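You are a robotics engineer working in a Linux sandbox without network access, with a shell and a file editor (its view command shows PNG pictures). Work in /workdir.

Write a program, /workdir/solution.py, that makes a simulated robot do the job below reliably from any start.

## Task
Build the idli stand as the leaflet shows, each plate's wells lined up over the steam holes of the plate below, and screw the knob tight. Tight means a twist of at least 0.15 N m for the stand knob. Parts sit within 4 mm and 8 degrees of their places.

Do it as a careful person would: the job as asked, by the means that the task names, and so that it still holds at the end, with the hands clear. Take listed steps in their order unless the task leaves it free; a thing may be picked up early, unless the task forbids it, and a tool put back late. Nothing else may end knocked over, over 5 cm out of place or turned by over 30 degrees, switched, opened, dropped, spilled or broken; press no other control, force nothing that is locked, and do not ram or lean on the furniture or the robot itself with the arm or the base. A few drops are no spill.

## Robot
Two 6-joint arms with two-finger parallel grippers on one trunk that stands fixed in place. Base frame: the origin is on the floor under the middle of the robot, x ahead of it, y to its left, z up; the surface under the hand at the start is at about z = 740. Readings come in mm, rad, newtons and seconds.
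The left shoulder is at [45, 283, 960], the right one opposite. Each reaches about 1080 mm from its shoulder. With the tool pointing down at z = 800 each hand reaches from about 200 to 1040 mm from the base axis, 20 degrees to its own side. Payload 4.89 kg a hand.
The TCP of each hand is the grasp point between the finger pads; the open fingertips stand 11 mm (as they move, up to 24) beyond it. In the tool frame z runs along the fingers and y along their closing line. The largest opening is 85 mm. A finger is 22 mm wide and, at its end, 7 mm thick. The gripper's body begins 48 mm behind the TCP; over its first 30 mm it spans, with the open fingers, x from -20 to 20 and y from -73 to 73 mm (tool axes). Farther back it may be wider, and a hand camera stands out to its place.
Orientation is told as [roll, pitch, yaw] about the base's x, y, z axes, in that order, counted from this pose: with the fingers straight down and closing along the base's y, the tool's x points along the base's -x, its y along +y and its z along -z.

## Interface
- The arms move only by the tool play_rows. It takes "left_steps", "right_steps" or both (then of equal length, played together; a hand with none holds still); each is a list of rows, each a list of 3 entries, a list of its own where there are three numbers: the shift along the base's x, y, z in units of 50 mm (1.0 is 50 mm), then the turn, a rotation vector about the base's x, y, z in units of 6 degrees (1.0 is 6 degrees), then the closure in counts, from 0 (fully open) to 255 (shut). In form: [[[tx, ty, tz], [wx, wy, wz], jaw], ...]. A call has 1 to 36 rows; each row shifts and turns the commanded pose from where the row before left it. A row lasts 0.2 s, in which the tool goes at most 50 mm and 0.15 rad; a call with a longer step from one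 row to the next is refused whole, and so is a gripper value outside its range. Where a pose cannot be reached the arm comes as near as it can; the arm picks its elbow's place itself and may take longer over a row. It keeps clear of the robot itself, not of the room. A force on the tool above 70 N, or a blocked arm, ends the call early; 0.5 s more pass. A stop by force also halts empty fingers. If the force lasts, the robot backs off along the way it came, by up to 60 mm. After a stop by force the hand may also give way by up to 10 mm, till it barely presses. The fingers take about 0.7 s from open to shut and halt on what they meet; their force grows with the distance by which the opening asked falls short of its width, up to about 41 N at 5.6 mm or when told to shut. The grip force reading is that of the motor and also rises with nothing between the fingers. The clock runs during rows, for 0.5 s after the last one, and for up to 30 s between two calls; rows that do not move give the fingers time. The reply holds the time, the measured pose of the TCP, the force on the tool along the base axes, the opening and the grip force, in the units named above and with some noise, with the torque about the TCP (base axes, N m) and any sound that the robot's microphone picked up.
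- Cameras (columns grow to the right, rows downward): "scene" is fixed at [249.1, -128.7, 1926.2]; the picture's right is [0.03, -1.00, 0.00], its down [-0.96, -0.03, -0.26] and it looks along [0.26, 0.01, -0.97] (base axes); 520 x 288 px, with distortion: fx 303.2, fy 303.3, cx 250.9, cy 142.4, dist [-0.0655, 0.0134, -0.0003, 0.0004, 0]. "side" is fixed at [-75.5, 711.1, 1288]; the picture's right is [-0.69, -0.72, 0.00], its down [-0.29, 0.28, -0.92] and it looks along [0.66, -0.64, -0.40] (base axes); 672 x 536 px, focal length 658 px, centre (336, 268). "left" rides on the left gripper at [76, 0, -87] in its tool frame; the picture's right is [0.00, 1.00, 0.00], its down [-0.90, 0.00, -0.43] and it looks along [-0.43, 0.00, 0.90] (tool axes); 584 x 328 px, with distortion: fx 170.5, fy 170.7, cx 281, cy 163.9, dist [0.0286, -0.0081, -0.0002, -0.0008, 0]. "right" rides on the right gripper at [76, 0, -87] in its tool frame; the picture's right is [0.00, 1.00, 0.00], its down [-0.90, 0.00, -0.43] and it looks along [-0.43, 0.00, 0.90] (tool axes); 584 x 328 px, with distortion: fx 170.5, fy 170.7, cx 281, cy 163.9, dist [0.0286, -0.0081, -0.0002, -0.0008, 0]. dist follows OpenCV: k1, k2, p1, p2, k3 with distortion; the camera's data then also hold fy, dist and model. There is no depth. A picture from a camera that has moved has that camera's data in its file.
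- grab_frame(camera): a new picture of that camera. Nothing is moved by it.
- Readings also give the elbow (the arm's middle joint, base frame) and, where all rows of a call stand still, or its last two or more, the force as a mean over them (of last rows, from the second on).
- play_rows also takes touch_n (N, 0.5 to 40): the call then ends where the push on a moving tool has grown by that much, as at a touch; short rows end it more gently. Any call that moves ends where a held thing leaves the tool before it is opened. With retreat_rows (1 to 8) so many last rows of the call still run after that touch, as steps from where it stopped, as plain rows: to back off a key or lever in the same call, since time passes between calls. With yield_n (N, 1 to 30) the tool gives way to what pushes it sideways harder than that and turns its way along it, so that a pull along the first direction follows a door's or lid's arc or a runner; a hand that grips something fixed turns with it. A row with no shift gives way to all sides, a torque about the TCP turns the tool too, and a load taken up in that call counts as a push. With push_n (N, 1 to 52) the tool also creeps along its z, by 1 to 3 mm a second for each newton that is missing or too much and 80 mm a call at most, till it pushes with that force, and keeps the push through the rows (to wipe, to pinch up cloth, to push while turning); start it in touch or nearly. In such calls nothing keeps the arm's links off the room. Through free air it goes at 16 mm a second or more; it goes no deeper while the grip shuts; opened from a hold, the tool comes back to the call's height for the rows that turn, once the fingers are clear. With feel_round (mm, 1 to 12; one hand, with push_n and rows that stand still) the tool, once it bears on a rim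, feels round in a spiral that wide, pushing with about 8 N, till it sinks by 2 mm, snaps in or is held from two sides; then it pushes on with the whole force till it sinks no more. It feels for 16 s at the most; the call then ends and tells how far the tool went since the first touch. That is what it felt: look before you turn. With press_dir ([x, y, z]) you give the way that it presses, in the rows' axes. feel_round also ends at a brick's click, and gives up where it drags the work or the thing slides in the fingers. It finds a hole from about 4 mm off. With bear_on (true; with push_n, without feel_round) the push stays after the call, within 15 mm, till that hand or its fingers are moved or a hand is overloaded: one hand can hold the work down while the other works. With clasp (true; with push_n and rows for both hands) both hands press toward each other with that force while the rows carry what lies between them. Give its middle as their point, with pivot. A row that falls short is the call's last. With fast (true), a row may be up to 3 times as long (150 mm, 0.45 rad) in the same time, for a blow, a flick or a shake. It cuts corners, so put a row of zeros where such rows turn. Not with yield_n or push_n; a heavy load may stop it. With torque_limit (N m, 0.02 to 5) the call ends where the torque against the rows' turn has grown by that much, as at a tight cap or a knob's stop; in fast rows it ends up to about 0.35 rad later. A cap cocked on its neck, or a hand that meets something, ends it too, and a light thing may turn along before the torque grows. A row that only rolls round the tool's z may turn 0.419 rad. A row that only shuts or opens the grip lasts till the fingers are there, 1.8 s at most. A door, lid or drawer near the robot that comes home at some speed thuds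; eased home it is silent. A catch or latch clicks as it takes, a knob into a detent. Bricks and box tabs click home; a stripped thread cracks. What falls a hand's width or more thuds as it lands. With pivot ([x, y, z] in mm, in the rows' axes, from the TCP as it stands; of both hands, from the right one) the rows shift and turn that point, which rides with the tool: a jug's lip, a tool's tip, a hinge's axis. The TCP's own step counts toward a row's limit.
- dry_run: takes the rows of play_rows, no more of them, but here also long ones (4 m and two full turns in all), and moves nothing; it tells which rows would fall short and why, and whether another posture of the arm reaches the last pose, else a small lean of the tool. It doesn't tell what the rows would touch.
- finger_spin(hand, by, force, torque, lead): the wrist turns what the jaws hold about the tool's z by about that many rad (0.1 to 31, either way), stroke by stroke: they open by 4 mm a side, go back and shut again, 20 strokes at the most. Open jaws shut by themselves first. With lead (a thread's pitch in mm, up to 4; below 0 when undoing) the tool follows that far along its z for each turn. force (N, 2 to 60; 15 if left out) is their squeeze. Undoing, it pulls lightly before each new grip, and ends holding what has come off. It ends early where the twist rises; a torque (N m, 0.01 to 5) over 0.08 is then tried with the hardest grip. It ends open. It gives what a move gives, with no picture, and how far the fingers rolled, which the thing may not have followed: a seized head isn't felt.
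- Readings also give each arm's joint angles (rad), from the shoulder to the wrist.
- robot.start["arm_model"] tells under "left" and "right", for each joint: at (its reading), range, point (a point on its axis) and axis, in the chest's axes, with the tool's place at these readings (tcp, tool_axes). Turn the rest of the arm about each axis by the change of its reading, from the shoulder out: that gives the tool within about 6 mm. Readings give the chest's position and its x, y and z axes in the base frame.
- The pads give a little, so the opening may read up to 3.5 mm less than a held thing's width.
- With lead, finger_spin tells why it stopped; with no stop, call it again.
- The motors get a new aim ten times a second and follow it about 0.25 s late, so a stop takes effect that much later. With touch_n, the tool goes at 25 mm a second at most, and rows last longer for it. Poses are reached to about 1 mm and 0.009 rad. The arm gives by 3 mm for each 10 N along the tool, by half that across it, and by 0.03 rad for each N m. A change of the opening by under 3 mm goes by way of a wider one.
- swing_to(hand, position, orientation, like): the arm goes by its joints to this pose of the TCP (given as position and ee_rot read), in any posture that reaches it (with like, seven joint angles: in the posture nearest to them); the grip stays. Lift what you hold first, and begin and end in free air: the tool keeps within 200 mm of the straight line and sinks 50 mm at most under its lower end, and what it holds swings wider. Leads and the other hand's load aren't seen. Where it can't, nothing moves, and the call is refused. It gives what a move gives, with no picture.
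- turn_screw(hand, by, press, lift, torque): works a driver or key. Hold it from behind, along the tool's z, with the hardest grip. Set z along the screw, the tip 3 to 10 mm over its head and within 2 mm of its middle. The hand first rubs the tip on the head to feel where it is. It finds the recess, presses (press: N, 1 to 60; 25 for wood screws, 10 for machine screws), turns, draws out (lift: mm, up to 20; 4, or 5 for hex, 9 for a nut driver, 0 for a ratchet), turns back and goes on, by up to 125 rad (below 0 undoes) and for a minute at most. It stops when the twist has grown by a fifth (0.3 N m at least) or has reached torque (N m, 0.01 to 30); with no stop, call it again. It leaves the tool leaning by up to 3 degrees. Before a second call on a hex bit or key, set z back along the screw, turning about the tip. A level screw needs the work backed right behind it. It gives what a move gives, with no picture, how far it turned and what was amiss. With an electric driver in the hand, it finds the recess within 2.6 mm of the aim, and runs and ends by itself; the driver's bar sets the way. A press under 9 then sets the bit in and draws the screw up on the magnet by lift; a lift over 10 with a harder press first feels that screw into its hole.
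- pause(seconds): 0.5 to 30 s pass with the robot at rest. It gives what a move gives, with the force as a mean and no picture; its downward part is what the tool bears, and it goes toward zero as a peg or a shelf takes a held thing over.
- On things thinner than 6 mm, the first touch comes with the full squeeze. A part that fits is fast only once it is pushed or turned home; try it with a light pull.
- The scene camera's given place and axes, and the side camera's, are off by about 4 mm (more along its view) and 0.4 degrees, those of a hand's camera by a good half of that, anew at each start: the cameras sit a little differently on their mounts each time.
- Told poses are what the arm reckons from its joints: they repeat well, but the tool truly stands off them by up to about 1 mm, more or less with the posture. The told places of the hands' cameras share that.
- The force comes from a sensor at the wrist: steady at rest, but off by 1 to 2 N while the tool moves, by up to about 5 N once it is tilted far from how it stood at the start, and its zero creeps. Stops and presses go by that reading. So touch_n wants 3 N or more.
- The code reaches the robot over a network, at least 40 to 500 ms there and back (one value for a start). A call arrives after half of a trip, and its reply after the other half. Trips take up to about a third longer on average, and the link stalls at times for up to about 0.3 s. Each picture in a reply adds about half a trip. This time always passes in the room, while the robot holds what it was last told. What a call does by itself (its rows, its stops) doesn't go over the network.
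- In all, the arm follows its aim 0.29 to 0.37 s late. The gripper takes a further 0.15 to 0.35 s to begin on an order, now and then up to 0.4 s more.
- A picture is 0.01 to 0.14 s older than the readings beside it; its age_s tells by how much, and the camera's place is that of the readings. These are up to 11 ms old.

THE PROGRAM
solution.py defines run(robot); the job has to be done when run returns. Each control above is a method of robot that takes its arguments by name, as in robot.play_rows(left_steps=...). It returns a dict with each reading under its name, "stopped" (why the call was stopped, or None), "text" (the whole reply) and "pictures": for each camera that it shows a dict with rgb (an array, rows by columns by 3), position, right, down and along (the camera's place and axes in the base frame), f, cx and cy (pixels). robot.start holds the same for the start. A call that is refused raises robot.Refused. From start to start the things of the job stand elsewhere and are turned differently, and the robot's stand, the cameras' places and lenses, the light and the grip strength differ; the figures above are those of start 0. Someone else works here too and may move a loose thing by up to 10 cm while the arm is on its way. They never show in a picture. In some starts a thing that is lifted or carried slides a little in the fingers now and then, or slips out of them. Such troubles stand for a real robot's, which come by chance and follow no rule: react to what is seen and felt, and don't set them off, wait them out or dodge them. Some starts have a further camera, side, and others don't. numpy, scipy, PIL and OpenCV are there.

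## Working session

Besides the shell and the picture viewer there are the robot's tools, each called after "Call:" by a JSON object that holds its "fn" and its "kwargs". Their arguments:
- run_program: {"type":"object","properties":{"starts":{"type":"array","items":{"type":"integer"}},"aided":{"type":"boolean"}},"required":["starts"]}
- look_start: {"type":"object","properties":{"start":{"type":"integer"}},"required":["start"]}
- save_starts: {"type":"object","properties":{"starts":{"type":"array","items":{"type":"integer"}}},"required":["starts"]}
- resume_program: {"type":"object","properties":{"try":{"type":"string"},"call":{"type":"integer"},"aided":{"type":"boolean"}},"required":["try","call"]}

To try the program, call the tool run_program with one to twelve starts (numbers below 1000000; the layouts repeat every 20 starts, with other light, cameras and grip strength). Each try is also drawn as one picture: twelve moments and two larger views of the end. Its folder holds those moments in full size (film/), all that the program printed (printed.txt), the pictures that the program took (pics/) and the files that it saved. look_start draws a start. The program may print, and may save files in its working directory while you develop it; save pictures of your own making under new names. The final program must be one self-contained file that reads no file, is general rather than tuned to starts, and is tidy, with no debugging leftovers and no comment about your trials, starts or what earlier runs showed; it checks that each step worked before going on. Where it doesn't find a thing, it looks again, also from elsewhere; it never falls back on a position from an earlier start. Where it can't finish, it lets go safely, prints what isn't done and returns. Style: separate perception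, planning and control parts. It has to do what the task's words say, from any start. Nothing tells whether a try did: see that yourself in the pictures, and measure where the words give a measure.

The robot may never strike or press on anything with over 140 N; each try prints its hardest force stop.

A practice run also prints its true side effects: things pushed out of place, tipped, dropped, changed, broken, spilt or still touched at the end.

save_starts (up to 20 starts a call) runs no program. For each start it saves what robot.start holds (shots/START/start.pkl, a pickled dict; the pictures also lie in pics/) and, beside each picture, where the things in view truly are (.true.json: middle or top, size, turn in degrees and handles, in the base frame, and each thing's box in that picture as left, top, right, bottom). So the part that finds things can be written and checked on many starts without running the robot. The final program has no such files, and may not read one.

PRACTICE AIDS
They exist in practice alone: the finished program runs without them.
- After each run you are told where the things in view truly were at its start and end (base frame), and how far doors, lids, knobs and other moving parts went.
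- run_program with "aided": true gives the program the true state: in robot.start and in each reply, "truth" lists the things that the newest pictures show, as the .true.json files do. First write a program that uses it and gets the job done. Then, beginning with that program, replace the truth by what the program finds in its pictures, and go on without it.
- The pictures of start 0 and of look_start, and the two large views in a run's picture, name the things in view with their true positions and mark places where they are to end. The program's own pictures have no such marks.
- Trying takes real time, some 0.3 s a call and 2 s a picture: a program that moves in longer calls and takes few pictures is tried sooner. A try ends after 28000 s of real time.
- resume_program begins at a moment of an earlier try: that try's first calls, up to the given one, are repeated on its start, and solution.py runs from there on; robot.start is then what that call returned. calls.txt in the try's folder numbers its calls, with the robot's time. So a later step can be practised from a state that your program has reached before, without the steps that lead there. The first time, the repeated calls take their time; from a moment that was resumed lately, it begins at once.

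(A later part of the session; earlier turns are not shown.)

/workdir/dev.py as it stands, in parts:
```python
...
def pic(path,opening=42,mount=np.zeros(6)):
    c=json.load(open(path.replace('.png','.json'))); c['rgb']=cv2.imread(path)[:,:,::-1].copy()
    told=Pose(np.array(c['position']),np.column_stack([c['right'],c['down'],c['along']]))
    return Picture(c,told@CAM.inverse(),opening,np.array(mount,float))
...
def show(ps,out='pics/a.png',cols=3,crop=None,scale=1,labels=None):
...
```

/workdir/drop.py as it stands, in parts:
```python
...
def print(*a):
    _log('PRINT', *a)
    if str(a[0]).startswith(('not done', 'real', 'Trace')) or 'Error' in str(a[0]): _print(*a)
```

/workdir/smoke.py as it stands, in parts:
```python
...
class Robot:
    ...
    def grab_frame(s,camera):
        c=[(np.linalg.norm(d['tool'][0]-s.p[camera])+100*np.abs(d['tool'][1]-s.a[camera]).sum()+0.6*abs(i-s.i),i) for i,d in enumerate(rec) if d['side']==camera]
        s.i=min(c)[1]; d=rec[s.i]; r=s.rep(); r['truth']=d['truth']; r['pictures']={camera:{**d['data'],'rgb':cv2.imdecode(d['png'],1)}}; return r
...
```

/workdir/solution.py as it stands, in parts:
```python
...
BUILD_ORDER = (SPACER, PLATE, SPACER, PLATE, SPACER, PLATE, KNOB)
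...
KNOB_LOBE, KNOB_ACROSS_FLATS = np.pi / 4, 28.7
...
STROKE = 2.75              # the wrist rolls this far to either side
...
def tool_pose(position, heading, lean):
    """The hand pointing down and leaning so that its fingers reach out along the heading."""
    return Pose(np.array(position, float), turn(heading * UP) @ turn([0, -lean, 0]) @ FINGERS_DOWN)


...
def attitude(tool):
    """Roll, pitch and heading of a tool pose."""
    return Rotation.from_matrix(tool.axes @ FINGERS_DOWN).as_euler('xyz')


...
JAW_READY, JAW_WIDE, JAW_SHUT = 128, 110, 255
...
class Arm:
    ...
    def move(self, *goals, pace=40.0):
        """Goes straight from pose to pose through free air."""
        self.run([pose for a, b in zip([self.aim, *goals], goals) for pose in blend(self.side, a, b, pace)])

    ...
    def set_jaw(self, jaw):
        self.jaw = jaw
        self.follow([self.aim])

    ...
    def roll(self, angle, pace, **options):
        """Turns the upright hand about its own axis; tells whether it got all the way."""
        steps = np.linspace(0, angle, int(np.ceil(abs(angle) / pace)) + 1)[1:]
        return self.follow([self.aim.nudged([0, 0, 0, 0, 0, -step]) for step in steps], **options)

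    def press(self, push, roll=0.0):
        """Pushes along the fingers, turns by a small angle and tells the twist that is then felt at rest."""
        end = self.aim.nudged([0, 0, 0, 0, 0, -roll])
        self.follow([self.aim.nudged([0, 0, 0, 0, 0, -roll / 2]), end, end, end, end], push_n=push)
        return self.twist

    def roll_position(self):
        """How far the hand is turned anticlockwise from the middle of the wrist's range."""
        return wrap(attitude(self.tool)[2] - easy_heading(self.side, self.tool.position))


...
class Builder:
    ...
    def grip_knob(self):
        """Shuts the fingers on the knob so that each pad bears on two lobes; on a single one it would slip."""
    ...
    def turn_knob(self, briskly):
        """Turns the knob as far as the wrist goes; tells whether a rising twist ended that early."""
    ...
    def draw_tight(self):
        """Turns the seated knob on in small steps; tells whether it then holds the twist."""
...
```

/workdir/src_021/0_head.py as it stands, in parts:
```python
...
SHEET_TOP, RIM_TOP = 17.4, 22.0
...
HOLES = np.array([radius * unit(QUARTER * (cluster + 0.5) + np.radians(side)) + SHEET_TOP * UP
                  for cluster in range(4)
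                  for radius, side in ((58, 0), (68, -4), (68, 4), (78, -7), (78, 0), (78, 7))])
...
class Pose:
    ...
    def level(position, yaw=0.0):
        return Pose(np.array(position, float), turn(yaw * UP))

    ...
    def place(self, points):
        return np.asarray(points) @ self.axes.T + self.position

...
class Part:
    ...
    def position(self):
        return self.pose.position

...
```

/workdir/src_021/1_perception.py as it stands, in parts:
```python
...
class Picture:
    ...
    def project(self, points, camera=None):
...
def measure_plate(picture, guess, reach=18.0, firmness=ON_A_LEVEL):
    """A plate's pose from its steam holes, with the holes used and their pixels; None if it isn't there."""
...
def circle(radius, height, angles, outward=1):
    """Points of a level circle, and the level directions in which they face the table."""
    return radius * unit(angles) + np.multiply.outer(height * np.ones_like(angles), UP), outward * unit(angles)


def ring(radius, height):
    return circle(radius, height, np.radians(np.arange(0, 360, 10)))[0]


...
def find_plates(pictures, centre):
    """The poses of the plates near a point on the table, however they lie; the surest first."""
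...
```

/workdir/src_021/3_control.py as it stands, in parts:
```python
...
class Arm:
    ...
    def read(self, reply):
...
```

View /workdir/pics/a.png

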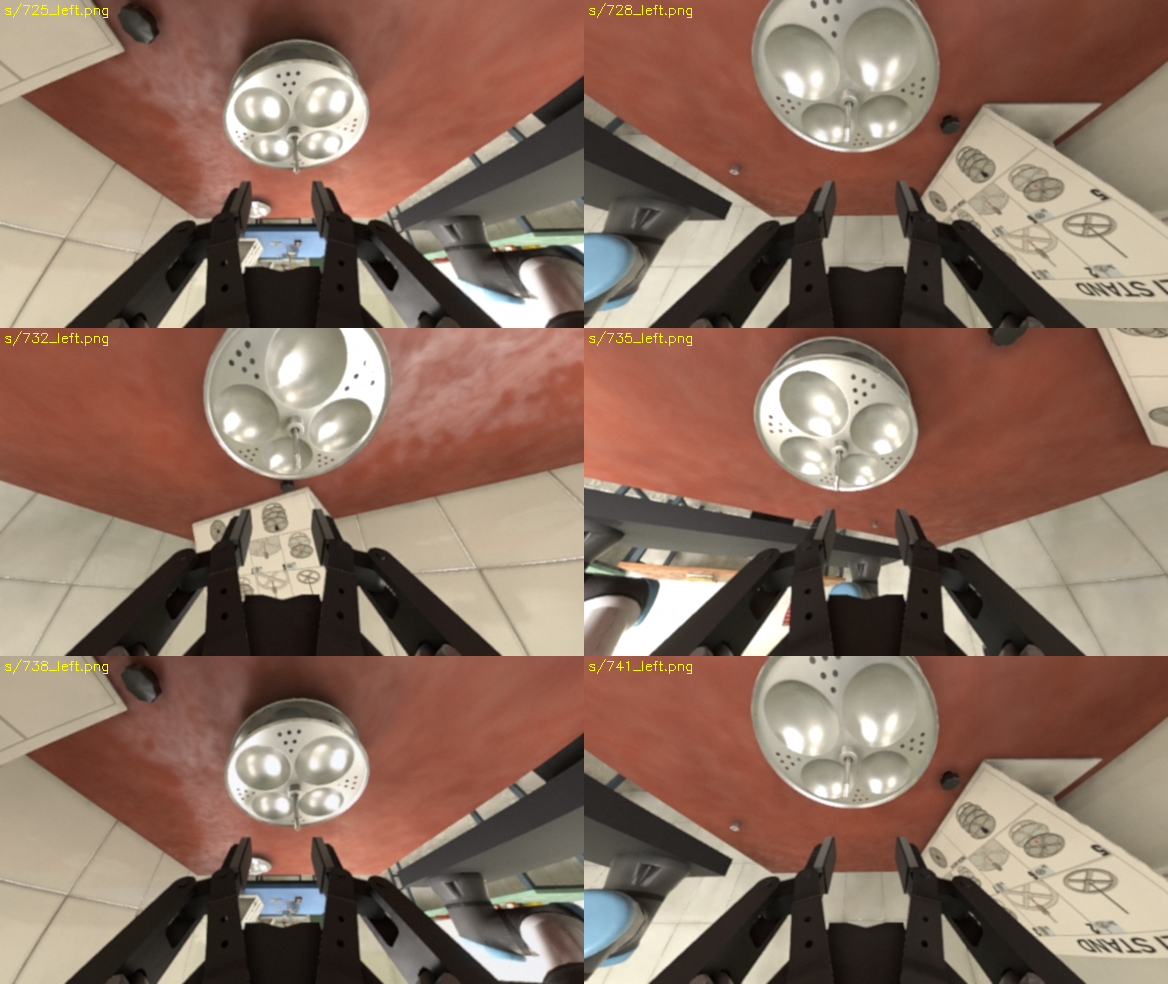

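```bash
cd /workdir && cat runs/025_start1568/pics/741_left.json; echo; cat runs/025_start1568/pics/000_right.json; echo; cat > t29.py <<'EOF'
from dev import *
fs=sorted(glob.glob('runs/025_start1568/pics/*_left.png'))[-4:]+sorted(glob.glob('runs/025_start1568/pics/*_right.png'))[-2:]
ps=[]
P=Pose.level((649,-61,800),np.radians(-38))
for f in fs:
    p=pic(f); im=cv2.resize(p.data['rgb'][:,:,::-1],None,fx=2,fy=2,interpolation=cv2.INTER_CUBIC)
    for q in p.project(P.place(np.vstack([HOLES,ring(92,RIM_TOP)]))): cv2.circle(im,tuple(np.rint(q*2+0.5).astype(int).tolist()),2,(255,0,0),-1)
    p.im=im[:480,250:900]; ps.append(p)
    r=find_plates([p],np.array([649,-61,740.]))
    print(f[-14:],[(q.position,np.degrees(q.tilt).round(1),np.degrees(q.yaw).round(1)) for q in r])
show(ps,labels=[f[-14:] for f in fs],cols=2)
EOF
python3 t29.py
```

```text
{"position": [669.2, 45.8, 978.7], "right": [0.9998, -0.0225, 0.0027], "down": [-0.015, -0.567, 0.8236], "along": [-0.017, -0.8234, -0.5672], "f": 170.5, "cx": 281.0, "cy": 163.9, "fy": 170.7, "dist": [0.0286, -0.0081, -0.0002, -0.0008, 0], "model": "radial", "age_s": 0.036}
{"position": [523.2, -295.6, 1175.6], "right": [0.0022, 1.0, 0.0012], "down": [0.9019, -0.0025, 0.432], "along": [0.432, 0.0002, -0.9019], "f": 170.5, "cx": 281.0, "cy": 163.9, "fy": 170.7, "dist": [0.0286, -0.0081, -0.0002, -0.0008, 0], "model": "radial", "age_s": 0.02}
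s/732_left.png [(array([655.43, -63.9 , 793.51]), np.float64(0.6), np.float64(141.7))]
s/735_left.png [(array([642.68, -62.71, 793.32]), np.float64(0.5), np.float64(-128.2))]
s/738_left.png [(array([649.97, -52.41, 793.32]), np.float64(0.0), np.float64(141.8))]
s/741_left.png [(array([648.86, -67.28, 793.33]), np.float64(0.0), np.float64(141.8))]
/408_right.png []
/421_right.png [(array([649.97, -65.06, 799.38]), np.float64(0.3), np.float64(141.5))]
```

View /workdir/pics/a.png

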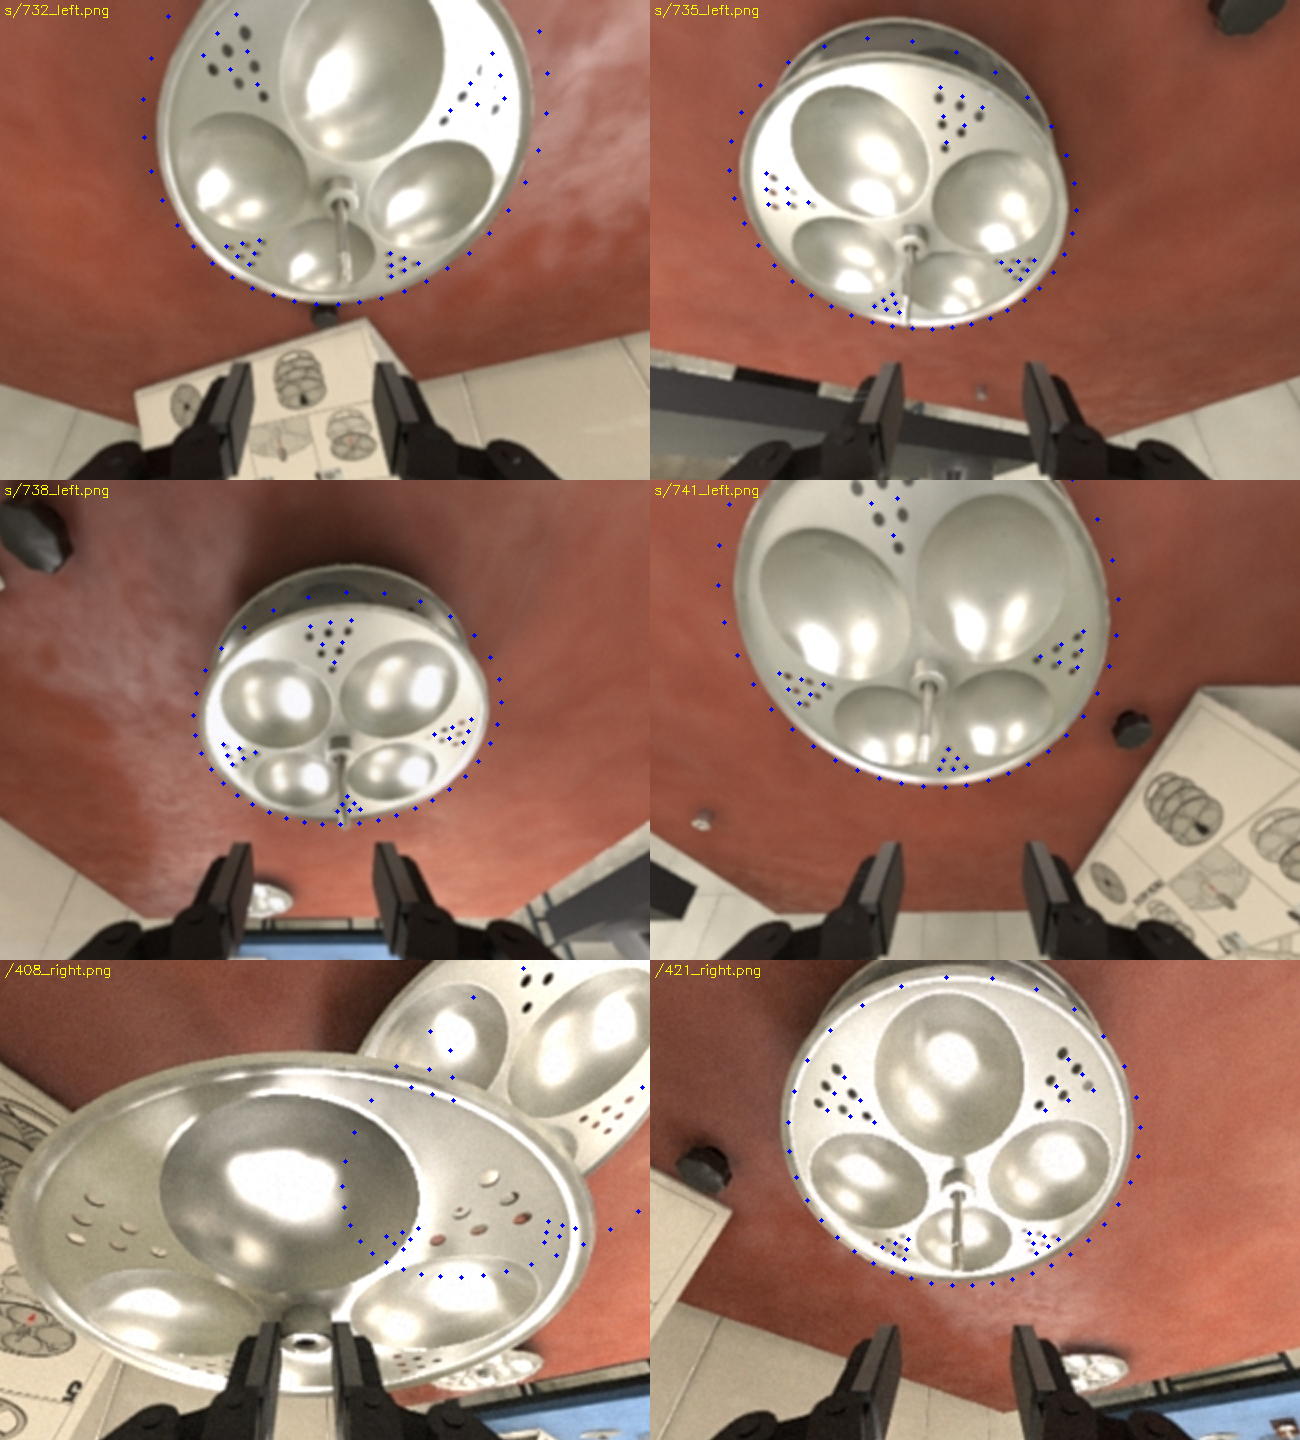

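```bash
cd /workdir && cat > t30.py <<'EOF'
from dev import *
fs=sorted(glob.glob('runs/025_start1568/pics/*_left.png'))[:18]
views=[]
for f in fs:
    p=pic(f); out=[]
    for dz in (0,-4,-8):
        r=measure_plate(p,Pose.level((704,158,740+dz)))
        out.append(r and (r[0].position.round(1).tolist(),round(float(np.degrees(r[0].yaw)%90),1),len(r[1])))
    print(f[-14:],p.tool.position,out)
EOF
python3 t30.py; grep -h "= table" runs/0{13,14,15,16,17,18,19,20,21}_*/log.txt | sed 's/.*mount//' | sort -u | tr -d '[]' | awk '{n++; for(i=1;i<=6;i++){s[i]+=$i*$i; if(($i>0?$i:-$i)>m[i])m[i]=($i>0?$i:-$i)}; if($1==0&&$2==0&&$3==0)z++} END{printf "n %d zero %d\n",n,z; for(i=1;i<=6;i++)printf "rms %.2f max %.1f\n",sqrt(s[i]/n),m[i]}'
```

```text
s/000_left.png [ 626.79  294.95 1061.23] [([707.4, 159.6, 731.5], 8.8, 24), ([707.4, 159.7, 731.6], 8.8, 24), ([707.4, 159.6, 731.3], 8.8, 24)]
s/015_left.png [ 450.91  300.28 1069.45] [None, None, None]
s/019_left.png [ 580.92  300.41 1069.76] [([707.4, 159.6, 732.6], 8.9, 20), ([707.4, 159.6, 732.5], 8.9, 20), ([707.8, 159.3, 731.7], 8.9, 20)]
s/022_left.png [ 661.23  300.29 1070.13] [([711.3, 158.6, 732.8], 8.8, 24), ([711.3, 158.6, 732.8], 8.8, 24), ([711.5, 158.3, 732.1], 8.8, 24)]
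s/035_left.png [740.24 150.17 999.16] [([707.4, 158.6, 730.5], 8.8, 24), ([707.4, 158.6, 730.5], 8.8, 24), ([707.4, 158.6, 730.5], 8.8, 24)]
s/038_left.png [699.49 112.05 938.12] [None, ([703.3, 156.9, 729.9], 8.9, 24), ([703.3, 156.9, 729.9], 8.9, 24)]
s/042_left.png [702.02 160.22 939.61] [([708.9, 154.1, 733.1], 8.7, 20), ([708.9, 154.2, 733.2], 8.7, 20), ([708.9, 154.1, 733.0], 8.7, 20)]
s/045_left.png [701.7  156.49 939.49] [([711.2, 161.9, 733.4], 8.7, 23), ([711.2, 161.9, 733.4], 8.7, 23), ([711.3, 161.9, 733.2], 8.7, 23)]
s/049_left.png [717.83 202.23 938.58] [None, ([705.6, 162.8, 730.4], 8.9, 24), ([705.6, 162.9, 730.4], 8.9, 24)]
s/052_left.png [740.8  150.32 999.39] [([707.5, 158.6, 730.8], 8.8, 24), ([707.5, 158.6, 730.8], 8.8, 24), ([707.5, 158.6, 730.7], 8.8, 24)]
s/056_left.png [700.32 112.25 938.05] [([708.1, 152.1, 739.9], 14.4, 8), ([703.1, 156.8, 730.0], 8.9, 24), ([703.1, 156.8, 730.0], 8.9, 24)]
s/059_left.png [703.38 161.22 939.6 ] [([708.7, 154.4, 733.2], 8.7, 20), ([708.8, 154.4, 733.2], 8.7, 20), ([708.8, 154.3, 733.0], 8.7, 20)]
s/063_left.png [702.73 157.16 939.63] [([711.2, 162.3, 733.6], 8.7, 22), ([711.2, 162.3, 733.6], 8.7, 22), ([711.3, 162.4, 733.4], 8.7, 22)]
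s/066_left.png [719.33 202.89 938.73] [([702.9, 154.3, 739.6], 3.0, 9), ([705.9, 163.0, 730.4], 8.9, 24), ([705.9, 163.0, 730.4], 8.9, 24)]
s/133_left.png [645.16 -61.75 937.59] [([710.4, 156.6, 733.5], 8.8, 18), ([710.4, 156.7, 733.5], 8.8, 18), ([710.9, 157.1, 732.9], 8.8, 18)]
s/136_left.png [650.34 -85.87 938.01] [([711.0, 153.1, 740.4], 3.0, 9), ([704.7, 165.7, 734.8], 9.2, 12), ([705.7, 168.7, 732.5], 8.7, 12)]
s/140_left.png [669.27 -49.29 937.4 ] [None, None, None]
s/143_left.png [648.95 -37.92 937.69] [None, None, None]
n 120 zero 1
rms 1.56 max 3.6
rms 1.44 max 3.8
rms 2.64 max 6.3
rms 1.97 max 4.3
rms 2.70 max 6.4
rms 1.61 max 5.5grep: runs/014_*/log.txt: No such file or directory
grep: runs/015_*/log.txt: No such file or directory
grep: runs/018_*/log.txt: No such file or directory
```

```bash
cd /workdir && cat > tighttest.py <<'EOF'


def run(robot):
    b = Builder(robot)
    w, arm = b.world, b.arm
    w.stack = list(BUILD_ORDER)
    follow = arm.follow
    def tell(tag):
        r = robot.grab_frame(camera='right')
        T = sorted(r['truth'], key=lambda t: t['centre'][2])
        print(tag, f"roll {np.degrees(arm.roll_position()):.0f} z {arm.height:.1f} Mz {arm.twist:.3f} Fz {arm.reply['right_force'][2]:.0f} o {arm.opening}",
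              [(t['name'][-5:], t['centre'][2], t['yaw'], t['tilt']) for t in T if t['name'][-5:] in ('plate', ' knob', ' foot')])
    def logged(poses, **o):
        r = follow(poses, **o)
        tell(f"{len(poses)} {'P' if o else '-'} {'stop' if not r else ''}")
        return r
    arm.follow = logged
    tell('start')
    z = arm.height
    seated = False
    for _ in range(5):
        b.grip_knob()
        if seated and b.draw_tight():
            arm.set_jaw(JAW_READY)
            break
        seated = b.turn_knob(briskly=False)
        arm.set_jaw(JAW_READY)
        arm.aim = arm.tool
        arm.move(tool_pose([*arm.tool.position[:2], z], attitude(arm.tool)[2], 0))
        arm.roll((STROKE + 0.05 - arm.roll_position()) // KNOB_LOBE * KNOB_LOBE, 0.41)
EOF
cat src/*.py tighttest.py > solution.py && python3 -m py_compile solution.py
```

```text
(no output)
```

Call:
{"fn": "resume_program", "kwargs": {"try": "025_start115", "call": 304, "aided": true}}

```text
start 115: the program ran to its end; ended at 502 s after 61 calls; force stops 0; side effects: none; picture: runs/026_start115/film.png
truly, at the start (base frame, mm): idli stand foot middle [642.0, -125.0, 811.0], turned -52.0 degrees; spacer middle [500.0, -249.0, 750.0], turned -128.0 degrees; four-well plate middle [494.0, 127.0, 754.0], turned 78.0 degrees; spacer middle [649.0, -577.0, 750.0], turned -100.0 degrees; four-well plate middle [437.0, -555.0, 754.0], turned -126.0 degrees; spacer middle [686.0, -343.0, 750.0], turned 172.0 degrees; four-well plate middle [794.0, 249.0, 754.0], turned 11.0 degrees; stand knob middle [750.0, -361.0, 753.0], turned -179.0 degrees; leaflet middle [901.0, -329.0, 873.0], turned -86.0 degrees
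truly, at the end (base frame, mm): idli stand foot middle [643.0, -123.0, 811.0], turned -50.0 degrees; spacer middle [643.0, -123.0, 758.0], turned -75.0 degrees; four-well plate middle [643.0, -123.0, 774.0], turned 33.0 degrees; spacer middle [644.0, -123.0, 838.0], turned -81.0 degrees; four-well plate middle [644.0, -123.0, 854.0], turned -130.0 degrees; spacer middle [643.0, -123.0, 798.0], turned -171.0 degrees; four-well plate middle [643.0, -123.0, 814.0], turned -15.0 degrees; stand knob middle [643.0, -123.0, 881.0], turned -167.0 degrees; leaflet middle [901.0, -329.0, 873.0], turned -86.0 degrees
10.0, 0), ('plate', 854.0, -95.0, 0), (' knob', 881.0, -126.0, 0)]
5 P  roll 102 z 879.1 Mz 0.180 Fz 24 o 28.0 [('plate', 774.0, 37.0, 0), (' foot', 811.0, -49.0, 0), ('plate', 814.0, -10.0, 0), ('plate', 854.0, -99.0, 0), (' knob', 881.0, -130.0, 0)]
5 P  roll 99 z 879.1 Mz 0.240 Fz 24 o 28.0 [('plate', 774.0, 36.0, 0), (' foot', 811.0, -49.0, 0), ('plate', 814.0, -11.0, 0), ('plate', 854.0, -102.0, 0), (' knob', 881.0, -133.0, 0)]
5 P  roll 95 z 879.1 Mz 0.240 Fz 25 o 28.0 [('plate', 774.0, 36.0, 0), (' foot', 811.0, -49.0, 0), ('plate', 814.0, -11.0, 0), ('plate', 854.0, -105.0, 0), (' knob', 881.0, -137.0, 0)]
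5 P  roll 92 z 879.1 Mz 0.280 Fz 24 o 28.0 [('plate', 774.0, 36.0, 0), (' foot', 811.0, -50.0, 0), ('plate', 814.0, -11.0, 0), ('plate', 854.0, -108.0, 0), (' knob', 881.0, -140.0, 0)]
5 P  roll 89 z 879.1 Mz 0.320 Fz 24 o 28.0 [('plate', 774.0, 36.0, 0), (' foot', 811.0, -50.0, 0), ('plate', 814.0, -11.0, 0), ('plate', 854.0, -112.0, 0), (' knob', 881.0, -144.0, 0)]
5 P  roll 85 z 879.1 Mz 0.310 Fz 24 o 28.0 [('plate', 774.0, 36.0, 0), (' foot', 811.0, -50.0, 0), ('plate', 814.0, -12.0, 0), ('plate', 854.0, -115.0, 0), (' knob', 881.0, -147.0, 0)]
5 P  roll 82 z 879.1 Mz 0.300 Fz 26 o 28.0 [('plate', 774.0, 36.0, 0), (' foot', 811.0, -50.0, 0), ('plate', 814.0, -12.0, 0), ('plate', 854.0, -117.0, 0), (' knob', 881.0, -150.0, 0)]
5 P  roll 78 z 879.1 Mz 0.350 Fz 24 o 28.0 [('plate', 774.0, 35.0, 0), (' foot', 811.0, -50.0, 0), ('plate', 814.0, -13.0, 0), ('plate', 854.0, -121.0, 0), (' knob', 881.0, -154.0, 0)]
5 P  roll 75 z 879.1 Mz 0.320 Fz 24 o 28.0 [('plate', 774.0, 34.0, 0), (' foot', 811.0, -50.0, 0), ('plate', 814.0, -14.0, 0), ('plate', 854.0, -123.0, 0), (' knob', 881.0, -157.0, 0)]
5 P  roll 72 z 879.2 Mz 0.310 Fz 26 o 28.0 [('plate', 774.0, 33.0, 0), (' foot', 811.0, -50.0, 0), ('plate', 814.0, -15.0, 0), ('plate', 854.0, -126.0, 0), (' knob', 881.0, -161.0, 0)]
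5 P  roll 68 z 879.2 Mz 0.370 Fz 24 o 28.0 [('plate', 774.0, 33.0, 0), (' foot', 811.0, -50.0, 0), ('plate', 814.0, -15.0, 0), ('plate', 854.0, -128.0, 0), (' knob', 881.0, -164.0, 0)]
5 P  roll 65 z 879.2 Mz 0.380 Fz 25 o 28.0 [('plate', 774.0, 33.0, 0), (' foot', 811.0, -50.0, 0), ('plate', 814.0, -15.0, 0), ('plate', 854.0, -130.0, 0), (' knob', 881.0, -167.0, 0)]
twist on the knob: 0.36 N m
1 -  roll 65 z 879.1 Mz 0.030 Fz -0 o 42.3 [('plate', 774.0, 33.0, 0), (' foot', 811.0, -50.0, 0), ('plate', 814.0, -15.0, 0), ('plate', 854.0, -130.0, 0), (' knob', 881.0, -167.0, 0)]
```

```bash
cd /workdir && sed -e "s/'plate'/p/g; s/' foot'/f/; s/' knob'/k/; s/\.0//g" runs/026_start115/printed.txt | head -20; grep -h -A32 "tighten" runs/017_start4[0-9]/log.txt 2>/dev/null | head -0; ls runs | cut -c1-3 | uniq -c | tr '\n' ' '
```

```text
start roll 158 z 898.4 Mz 020 Fz -0 o 42.8 [(p, 774, 39, 0), (f, 811, -50, 0), (p, 814, -6, 0), (p, 854, -50, 0), (k, 883, 105, 0)]
1 -  roll 157 z 898.5 Mz 020 Fz -0 o 28.3 [(p, 774, 39, 0), (f, 811, -50, 0), (p, 814, -6, 0), (p, 854, -50, 0), (k, 883, 105, 0)]
36 P  roll -7 z 889.8 Mz 030 Fz 19 o 28.3 [(p, 774, 39, 0), (f, 811, -50, 0), (p, 814, -6, 0), (p, 854, -50, 0), (k, 883, -59, 0)]
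33 P  roll -157 z 880.4 Mz 030 Fz 18 o 28.3 [(p, 774, 39, 0), (f, 811, -50, 0), (p, 814, -6, 0), (p, 854, -50, 0), (k, 882, 150, 0)]
1 -  roll -157 z 880.4 Mz 000 Fz 0 o 42.3 [(p, 774, 39, 0), (f, 811, -50, 0), (p, 814, -6, 0), (p, 854, -50, 0), (k, 882, 150, 0)]
2 -  roll -157 z 890.5 Mz 010 Fz -1 o 42.3 [(p, 774, 39, 0), (f, 811, -50, 0), (p, 814, -6, 0), (p, 854, -50, 0), (k, 882, 150, 0)]
14 -  roll 158 z 890 Mz 000 Fz 0 o 42.3 [(p, 774, 39, 0), (f, 811, -50, 0), (p, 814, -6, 0), (p, 854, -50, 0), (k, 882, 150, 0)]
1 -  roll 157 z 890.2 Mz 010 Fz -0 o 28.3 [(p, 774, 39, 0), (f, 811, -50, 0), (p, 814, -6, 0), (p, 854, -50, 0), (k, 882, 150, 0)]
36 P  roll -7 z 882.7 Mz 040 Fz 18 o 28 [(p, 774, 39, 0), (f, 811, -50, 0), (p, 814, -6, 0), (p, 854, -50, 0), (k, 882, -14, 0)]
33 P stop roll -106 z 879.4 Mz -0.100 Fz 2 o 28 [(p, 774, 37, 0), (f, 811, -49, 0), (p, 814, -10, 0), (p, 854, -92, 0), (k, 881, -113, 0)]
1 -  roll -106 z 879.4 Mz 030 Fz 0 o 42.3 [(p, 774, 37, 0), (f, 811, -49, 0), (p, 814, -10, 0), (p, 854, -92, 0), (k, 881, -113, 0)]
2 -  roll -106 z 898.6 Mz -010 Fz -0 o 42.3 [(p, 774, 37, 0), (f, 811, -49, 0), (p, 814, -10, 0), (p, 854, -92, 0), (k, 881, -113, 0)]
10 -  roll 119 z 898.3 Mz 010 Fz -0 o 42.3 [(p, 774, 37, 0), (f, 811, -49, 0), (p, 814, -10, 0), (p, 854, -92, 0), (k, 881, -113, 0)]
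1 -  roll 119 z 898.3 Mz 010 Fz 0 o 28.3 [(p, 774, 37, 0), (f, 811, -49, 0), (p, 814, -10, 0), (p, 854, -92, 0), (k, 881, -113, 0)]
5 P  roll 116 z 891.9 Mz 010 Fz 18 o 28.3 [(p, 774, 37, 0), (f, 811, -49, 0), (p, 814, -10, 0), (p, 854, -92, 0), (k, 881, -117, 0)]
5 P  roll 112 z 881.7 Mz 010 Fz 15 o 28 [(p, 774, 37, 0), (f, 811, -49, 0), (p, 814, -10, 0), (p, 854, -92, 0), (k, 881, -120, 0)]
5 P  roll 109 z 879.2 Mz 0.130 Fz 24 o 28 [(p, 774, 37, 0), (f, 811, -49, 0), (p, 814, -10, 0), (p, 854, -92, 0), (k, 881, -123, 0)]
5 P  roll 106 z 879.2 Mz 0.180 Fz 24 o 28 [(p, 774, 37, 0), (f, 811, -49, 0), (p, 814, -10, 0), (p, 854, -95, 0), (k, 881, -126, 0)]
5 P  roll 102 z 879.1 Mz 0.180 Fz 24 o 28 [(p, 774, 37, 0), (f, 811, -49, 0), (p, 814, -10, 0), (p, 854, -99, 0), (k, 881, -130, 0)]
5 P  roll 99 z 879.1 Mz 0.240 Fz 24 o 28 [(p, 774, 36, 0), (f, 811, -49, 0), (p, 814, -11, 0), (p, 854, -102, 0), (k, 881, -133, 0)]
      1 002       1 003       1 004       1 005       1 006       1 007       1 008       1 009       1 010       1 011       2 012      12 013       1 014       1 015      12 016      12 017       2 018      12 019      12 020      12 021      12 022       1 023       1 024      12 025       1 026 
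```

```bash
cd /workdir && cat > t31.py <<'EOF'
import re,glob
for f in sorted(glob.glob('runs/01[3679]_*/log.txt')):
    L=open(f).read().split('tighten')
    if len(L)<2: continue
    rows=re.findall(r"\{'push_n': (\d+)[^}]*\} \[([^\]]*)\] F \[([^\]]*)\] Mz (\S+) o (\S+)",L[-1])
    g={}
    for p,pos,F,Mz,o in rows: g.setdefault(p,[]).append((float(pos.split(',')[2]),float(Mz)))
    print(f[5:16],' | '.join(f"{p}: z {v[0][0]:.0f}..{min(z for z,_ in v):.0f} n{len(v)}" for p,v in g.items()), 'Mz', ' '.join(f'{m*100:.0f}' for _,m in g.get('25',[])))
EOF
python3 t31.py
```

```text
013_start23 8: z 901..897 n5 | 20: z 898..879 n5 | 25: z 900..879 n26 Mz 11 11 11 10 6 7 4 -2 -1 -1 -11 -14 -7 22 20 24 28 26 31 30 31 -3 16 23 27 36
013_start25  Mz 
013_start27 8: z 901..897 n5 | 20: z 894..891 n4 | 25: z 900..880 n21 Mz 15 19 21 22 22 21 22 17 16 25 28 26 29 28 30 32 33 33 35 38 40
013_start28 8: z 900..897 n5 | 20: z 889..887 n4 | 25: z 898..880 n9 Mz -4 8 11 15 17 27 30 31 32
013_start29 8: z 901..898 n5 | 20: z 900..894 n4 | 25: z 902..887 n21 Mz 2 2 2 -2 -4 -4 -6 -12 -6 11 13 21 14 15 18 17 15 24 29 21 24
013_start30 8: z 901..897 n5 | 20: z 898..892 n5 | 25: z 901..894 n23 Mz 7 18 13 17 19 17 19 23 21 25 26 24 21 20 15 10 8 4 -2 -8 18 -19 21
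013_start32 8: z 901..897 n5 | 20: z 897..891 n4 | 25: z 900..880 n21 Mz 6 5 4 -5 -9 -13 -17 -20 12 34 36 37 33 28 28 30 28 27 27 30 33
013_start33 8: z 901..898 n5 | 20: z 891..890 n4 | 25: z 897..879 n13 Mz -9 7 10 11 14 1 13 16 16 22 22 26 28
016_start21 8: z 900..898 n5 | 20: z 898..892 n5 | 25: z 901..878 n17 Mz 9 14 14 17 17 17 22 26 17 14 10 28 30 28 30 33 33
016_start24 8: z 901..897 n5 | 20: z 897..891 n5 | 25: z 901..901 n10 Mz 11 15 13 15 17 21 26 27 32 37
016_start25 8: z 901..897 n5 | 20: z 897..889 n4 | 25: z 902..901 n10 Mz 13 14 17 21 21 28 28 32 44 37
016_start27 8: z 901..897 n5 | 20: z 898..892 n4 | 25: z 902..901 n10 Mz 14 13 12 20 19 27 28 31 40 41
016_start34 8: z 901..898 n5 | 20: z 898..892 n4 | 25: z 902..902 n11 Mz 11 14 17 19 21 22 29 29 25 42 33
016_start35 8: z 902..898 n5 | 20: z 899..892 n5 | 25: z 903..902 n10 Mz 9 12 13 19 19 25 24 30 32 33
016_start36 8: z 898..897 n5 | 20: z 898..891 n4 | 25: z 901..900 n11 Mz 5 6 13 13 16 17 16 25 27 30 32
016_start37 8: z 901..898 n5 | 20: z 899..893 n4 | 25: z 902..879 n16 Mz 13 13 11 15 17 19 22 26 26 29 24 19 21 32 30 33
016_start38 8: z 901..898 n5 | 20: z 898..892 n5 | 25: z 901..880 n14 Mz 9 13 15 21 19 26 19 15 16 28 29 31 34 35
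016_start39 8: z 900..897 n5 | 20: z 897..891 n5 | 25: z 901..901 n10 Mz 11 16 13 19 22 23 18 30 34 41
```

```bash
cd /workdir && cat > tighttest.py <<'EOF'


def run(robot):
    b = Builder(robot)
    w, arm = b.world, b.arm
    w.stack = list(BUILD_ORDER)
    def tell(tag, pic=True):
        s = ''
        if pic:
            r = robot.grab_frame(camera='right')
            T = sorted(r['truth'], key=lambda t: t['centre'][2])
            s = ' '.join(f"{t['name'][-5:].strip()[0]}{t['yaw']:.0f}" for t in T if t['name'][-5:] in ('plate', ' knob', ' foot'))
        print(tag, f"r{np.degrees(arm.roll_position()):.0f} z{arm.height:.1f} M{arm.twist:.2f} F{arm.reply['right_force'][2]:.1f}", s)
    z = arm.height
    def regrip():
        arm.set_jaw(JAW_READY)
        arm.aim = arm.tool
        arm.move(tool_pose([*arm.tool.position[:2], z], attitude(arm.tool)[2], 0))
        arm.roll((STROKE + 0.05 - arm.roll_position()) // KNOB_LOBE * KNOB_LOBE, 0.41)
        b.grip_knob()
    b.grip_knob()
    arm.roll(-2 * STROKE, 0.25, push_n=4); tell('stroke')
    regrip()
    arm.roll(-3.2, 0.25, push_n=4); tell('stroke')
    regrip()
    tell('grip')
    for push, n in ((1, 14), (4, 6), (8, 6), (12, 6)):
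        for i in range(n):
            arm.press(push, roll=-0.1)
            tell(f'p{push}', i % 2 == 1)
    arm.set_jaw(JAW_READY)
EOF
cat src/*.py tighttest.py > solution.py && python3 -m py_compile solution.py
```

```text
(no output)
```

Call:
{"fn": "resume_program", "kwargs": {"try": "025_start115", "call": 304, "aided": true}}

```text
start 115: the program ran to its end; ended at 504 s after 63 calls; force stops 0; side effects: none; picture: runs/027_start115/film.png
truly, at the start (base frame, mm): idli stand foot middle [642.0, -125.0, 811.0], turned -52.0 degrees; spacer middle [500.0, -249.0, 750.0], turned -128.0 degrees; four-well plate middle [494.0, 127.0, 754.0], turned 78.0 degrees; spacer middle [649.0, -577.0, 750.0], turned -100.0 degrees; four-well plate middle [437.0, -555.0, 754.0], turned -126.0 degrees; spacer middle [686.0, -343.0, 750.0], turned 172.0 degrees; four-well plate middle [794.0, 249.0, 754.0], turned 11.0 degrees; stand knob middle [750.0, -361.0, 753.0], turned -179.0 degrees; leaflet middle [901.0, -329.0, 873.0], turned -86.0 degrees
truly, at the end (base frame, mm): idli stand foot middle [642.0, -123.0, 811.0], turned -50.0 degrees; four-well plate middle [642.0, -123.0, 774.0], turned 38.0 degrees; four-well plate middle [642.0, -123.0, 854.0], turned -52.0 degrees; four-well plate middle [642.0, -123.0, 814.0], turned -8.0 degrees; stand knob middle [642.0, -123.0, 881.0], turned 154.0 degrees; leaflet middle [901.0, -329.0, 873.0], turned -86.0 degrees
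stroke r-158 z897.6 M0.02 F4.0 p39 f-50 p-6 p-50 k150
stroke r-26 z896.4 M0.02 F3.7 p39 f-50 p-6 p-50 k-34
grip r154 z896.9 M-0.01 F-0.1 p39 f-50 p-6 p-50 k-34
p1 r148 z896.9 M0.01 F0.0 
p1 r143 z896.9 M0.03 F0.4 p39 f-50 p-6 p-50 k-45
p1 r137 z896.9 M-0.02 F0.0 
p1 r131 z896.9 M0.00 F2.5 p39 f-50 p-6 p-50 k-56
p1 r125 z896.8 M0.01 F0.6 
p1 r120 z896.8 M0.01 F-0.1 p39 f-50 p-6 p-50 k-68
p1 r114 z896.8 M0.00 F-0.1 
p1 r108 z896.8 M0.01 F0.2 p39 f-50 p-6 p-50 k-79
p1 r103 z896.8 M0.00 F0.4 
p1 r97 z896.8 M0.02 F0.3 p39 f-50 p-6 p-50 k-90
p1 r91 z896.7 M0.01 F2.8 
p1 r86 z896.7 M0.03 F2.7 p39 f-50 p-6 p-51 k-102
p1 r80 z896.7 M0.03 F2.8 
p1 r74 z896.7 M0.00 F0.3 p39 f-50 p-6 p-51 k-113
p4 r68 z896.7 M0.03 F3.5 
p4 r63 z896.7 M0.04 F4.4 p39 f-50 p-7 p-51 k-125
p4 r57 z896.7 M0.05 F4.3 
p4 r51 z896.6 M0.07 F3.7 p39 f-50 p-7 p-51 k-136
p4 r46 z896.6 M0.05 F3.8 
p4 r40 z896.3 M0.06 F3.9 p39 f-50 p-7 p-52 k-148
p8 r34 z896.3 M0.06 F8.1 
p8 r28 z896.3 M0.08 F7.7 p39 f-50 p-7 p-52 k-159
p8 r22 z896.3 M0.09 F7.9 
p8 r17 z896.2 M0.07 F7.5 p39 f-50 p-7 p-52 k-170
p8 r11 z896.2 M0.12 F8.7 
p8 r6 z896.2 M0.16 F8.2 p38 f-50 p-7 p-52 k178
p12 r-0 z896.1 M0.19 F11.8 
p12 r-6 z896.0 M0.23 F11.8 p38 f-50 p-7 p-52 k168
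p12 r-11 z895.9 M0.30 F12.7 
p12 r-17 z895.8 M0.29 F12.1 p38 f-50 p-7 p-52 k157
p12 r-23 z895.4 M0.29 F11.2 
p12 r-29 z894.3 M0.19 F10.5 p38 f-50 p-8 p-52 k154
```

```bash
cd /workdir && python3 - <<'EOF'
s=open('tighttest.py').read()
s=s.replace("arm.roll(-3.2, 0.25, push_n=4)","arm.roll(-5.3, 0.25, push_n=4)").replace("((1, 14), (4, 6), (8, 6), (12, 6))","((1, 10), (4, 6), (8, 6), (12, 6))").replace("i % 2 == 1","True")
s=s.replace("""' '.join(f"{t['name'][-5:].strip()[0]}{t['yaw']:.0f}" for t in T if t['name'][-5:] in ('plate', ' knob', ' foot'))""","""' '.join(f"{t['name'][-5:].strip()[0]}{t['yaw']:.0f}" for t in T if t['name'][-5:] in (' knob', ' foot'))""")
open('tighttest.py','w').write(s)
EOF
cat src/*.py tighttest.py > solution.py && python3 -m py_compile solution.py
```

```text
(no output)
```

Call:
{"fn": "resume_program", "kwargs": {"try": "025_start115", "call": 304, "aided": true}}

```text
start 115: the program ran to its end; ended at 502 s after 71 calls; force stops 0; side effects: none; picture: runs/028_start115/film.png
truly, at the start (base frame, mm): idli stand foot middle [642.0, -125.0, 811.0], turned -52.0 degrees; spacer middle [500.0, -249.0, 750.0], turned -128.0 degrees; four-well plate middle [494.0, 127.0, 754.0], turned 78.0 degrees; spacer middle [649.0, -577.0, 750.0], turned -100.0 degrees; four-well plate middle [437.0, -555.0, 754.0], turned -126.0 degrees; spacer middle [686.0, -343.0, 750.0], turned 172.0 degrees; four-well plate middle [794.0, 249.0, 754.0], turned 11.0 degrees; stand knob middle [750.0, -361.0, 753.0], turned -179.0 degrees; leaflet middle [901.0, -329.0, 873.0], turned -86.0 degrees
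truly, at the end (base frame, mm): idli stand foot middle [642.0, -123.0, 811.0], turned -94.0 degrees; four-well plate middle [641.0, -123.0, 774.0], turned -6.0 degrees; four-well plate middle [642.0, -123.0, 854.0], turned -97.0 degrees; four-well plate middle [642.0, -123.0, 814.0], turned -52.0 degrees; stand knob middle [642.0, -123.0, 881.0], turned 107.0 degrees; leaflet middle [901.0, -329.0, 873.0], turned -86.0 degrees
stroke r-158 z897.6 M0.02 F4.0 f-50 k150
stroke r-146 z895.8 M0.09 F4.4 f-50 k-154
grip r124 z896.1 M0.00 F0.8 f-50 k-154
p1 r118 z896.1 M0.05 F2.0 f-50 k-159
p1 r112 z896.1 M0.05 F0.2 f-50 k-165
p1 r107 z896.1 M0.10 F0.4 f-50 k-171
p1 r101 z896.1 M0.08 F2.5 f-50 k-176
p1 r95 z896.1 M0.16 F0.0 f-50 k178
p1 r90 z896.1 M0.24 F0.5 f-50 k172
p1 r84 z896.0 M0.09 F0.4 f-55 k167
p1 r78 z896.0 M0.11 F0.6 f-55 k161
p1 r72 z896.0 M0.09 F-0.2 f-59 k156
p1 r67 z896.0 M0.12 F1.3 f-64 k150
p4 r61 z896.0 M0.23 F4.5 f-67 k145
p4 r55 z895.9 M0.26 F2.8 f-69 k139
p4 r50 z895.8 M0.18 F3.3 f-74 k134
p4 r44 z895.7 M0.25 F4.4 f-79 k128
p4 r38 z895.6 M0.18 F4.0 f-84 k123
p4 r32 z895.5 M0.20 F3.3 f-89 k117
p8 r27 z895.1 M0.26 F8.4 f-94 k112
p8 r21 z894.6 M0.31 F7.6 f-94 k110
p8 r16 z893.8 M0.27 F8.4 f-94 k110
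p8 r10 z893.2 M0.23 F7.3 f-94 k110
p8 r4 z892.7 M0.18 F6.7 f-94 k109
p8 r-2 z891.7 M0.15 F7.7 f-94 k109
p12 r-8 z890.6 M-0.02 F12.7 f-94 k109
p12 r-14 z889.6 M-0.08 F12.3 f-94 k109
p12 r-19 z888.9 M0.23 F11.1 f-94 k109
p12 r-25 z888.0 M0.23 F13.0 f-94 k108
p12 r-31 z886.7 M0.29 F10.6 f-94 k107
p12 r-36 z885.7 M0.22 F11.6 f-94 k107
```

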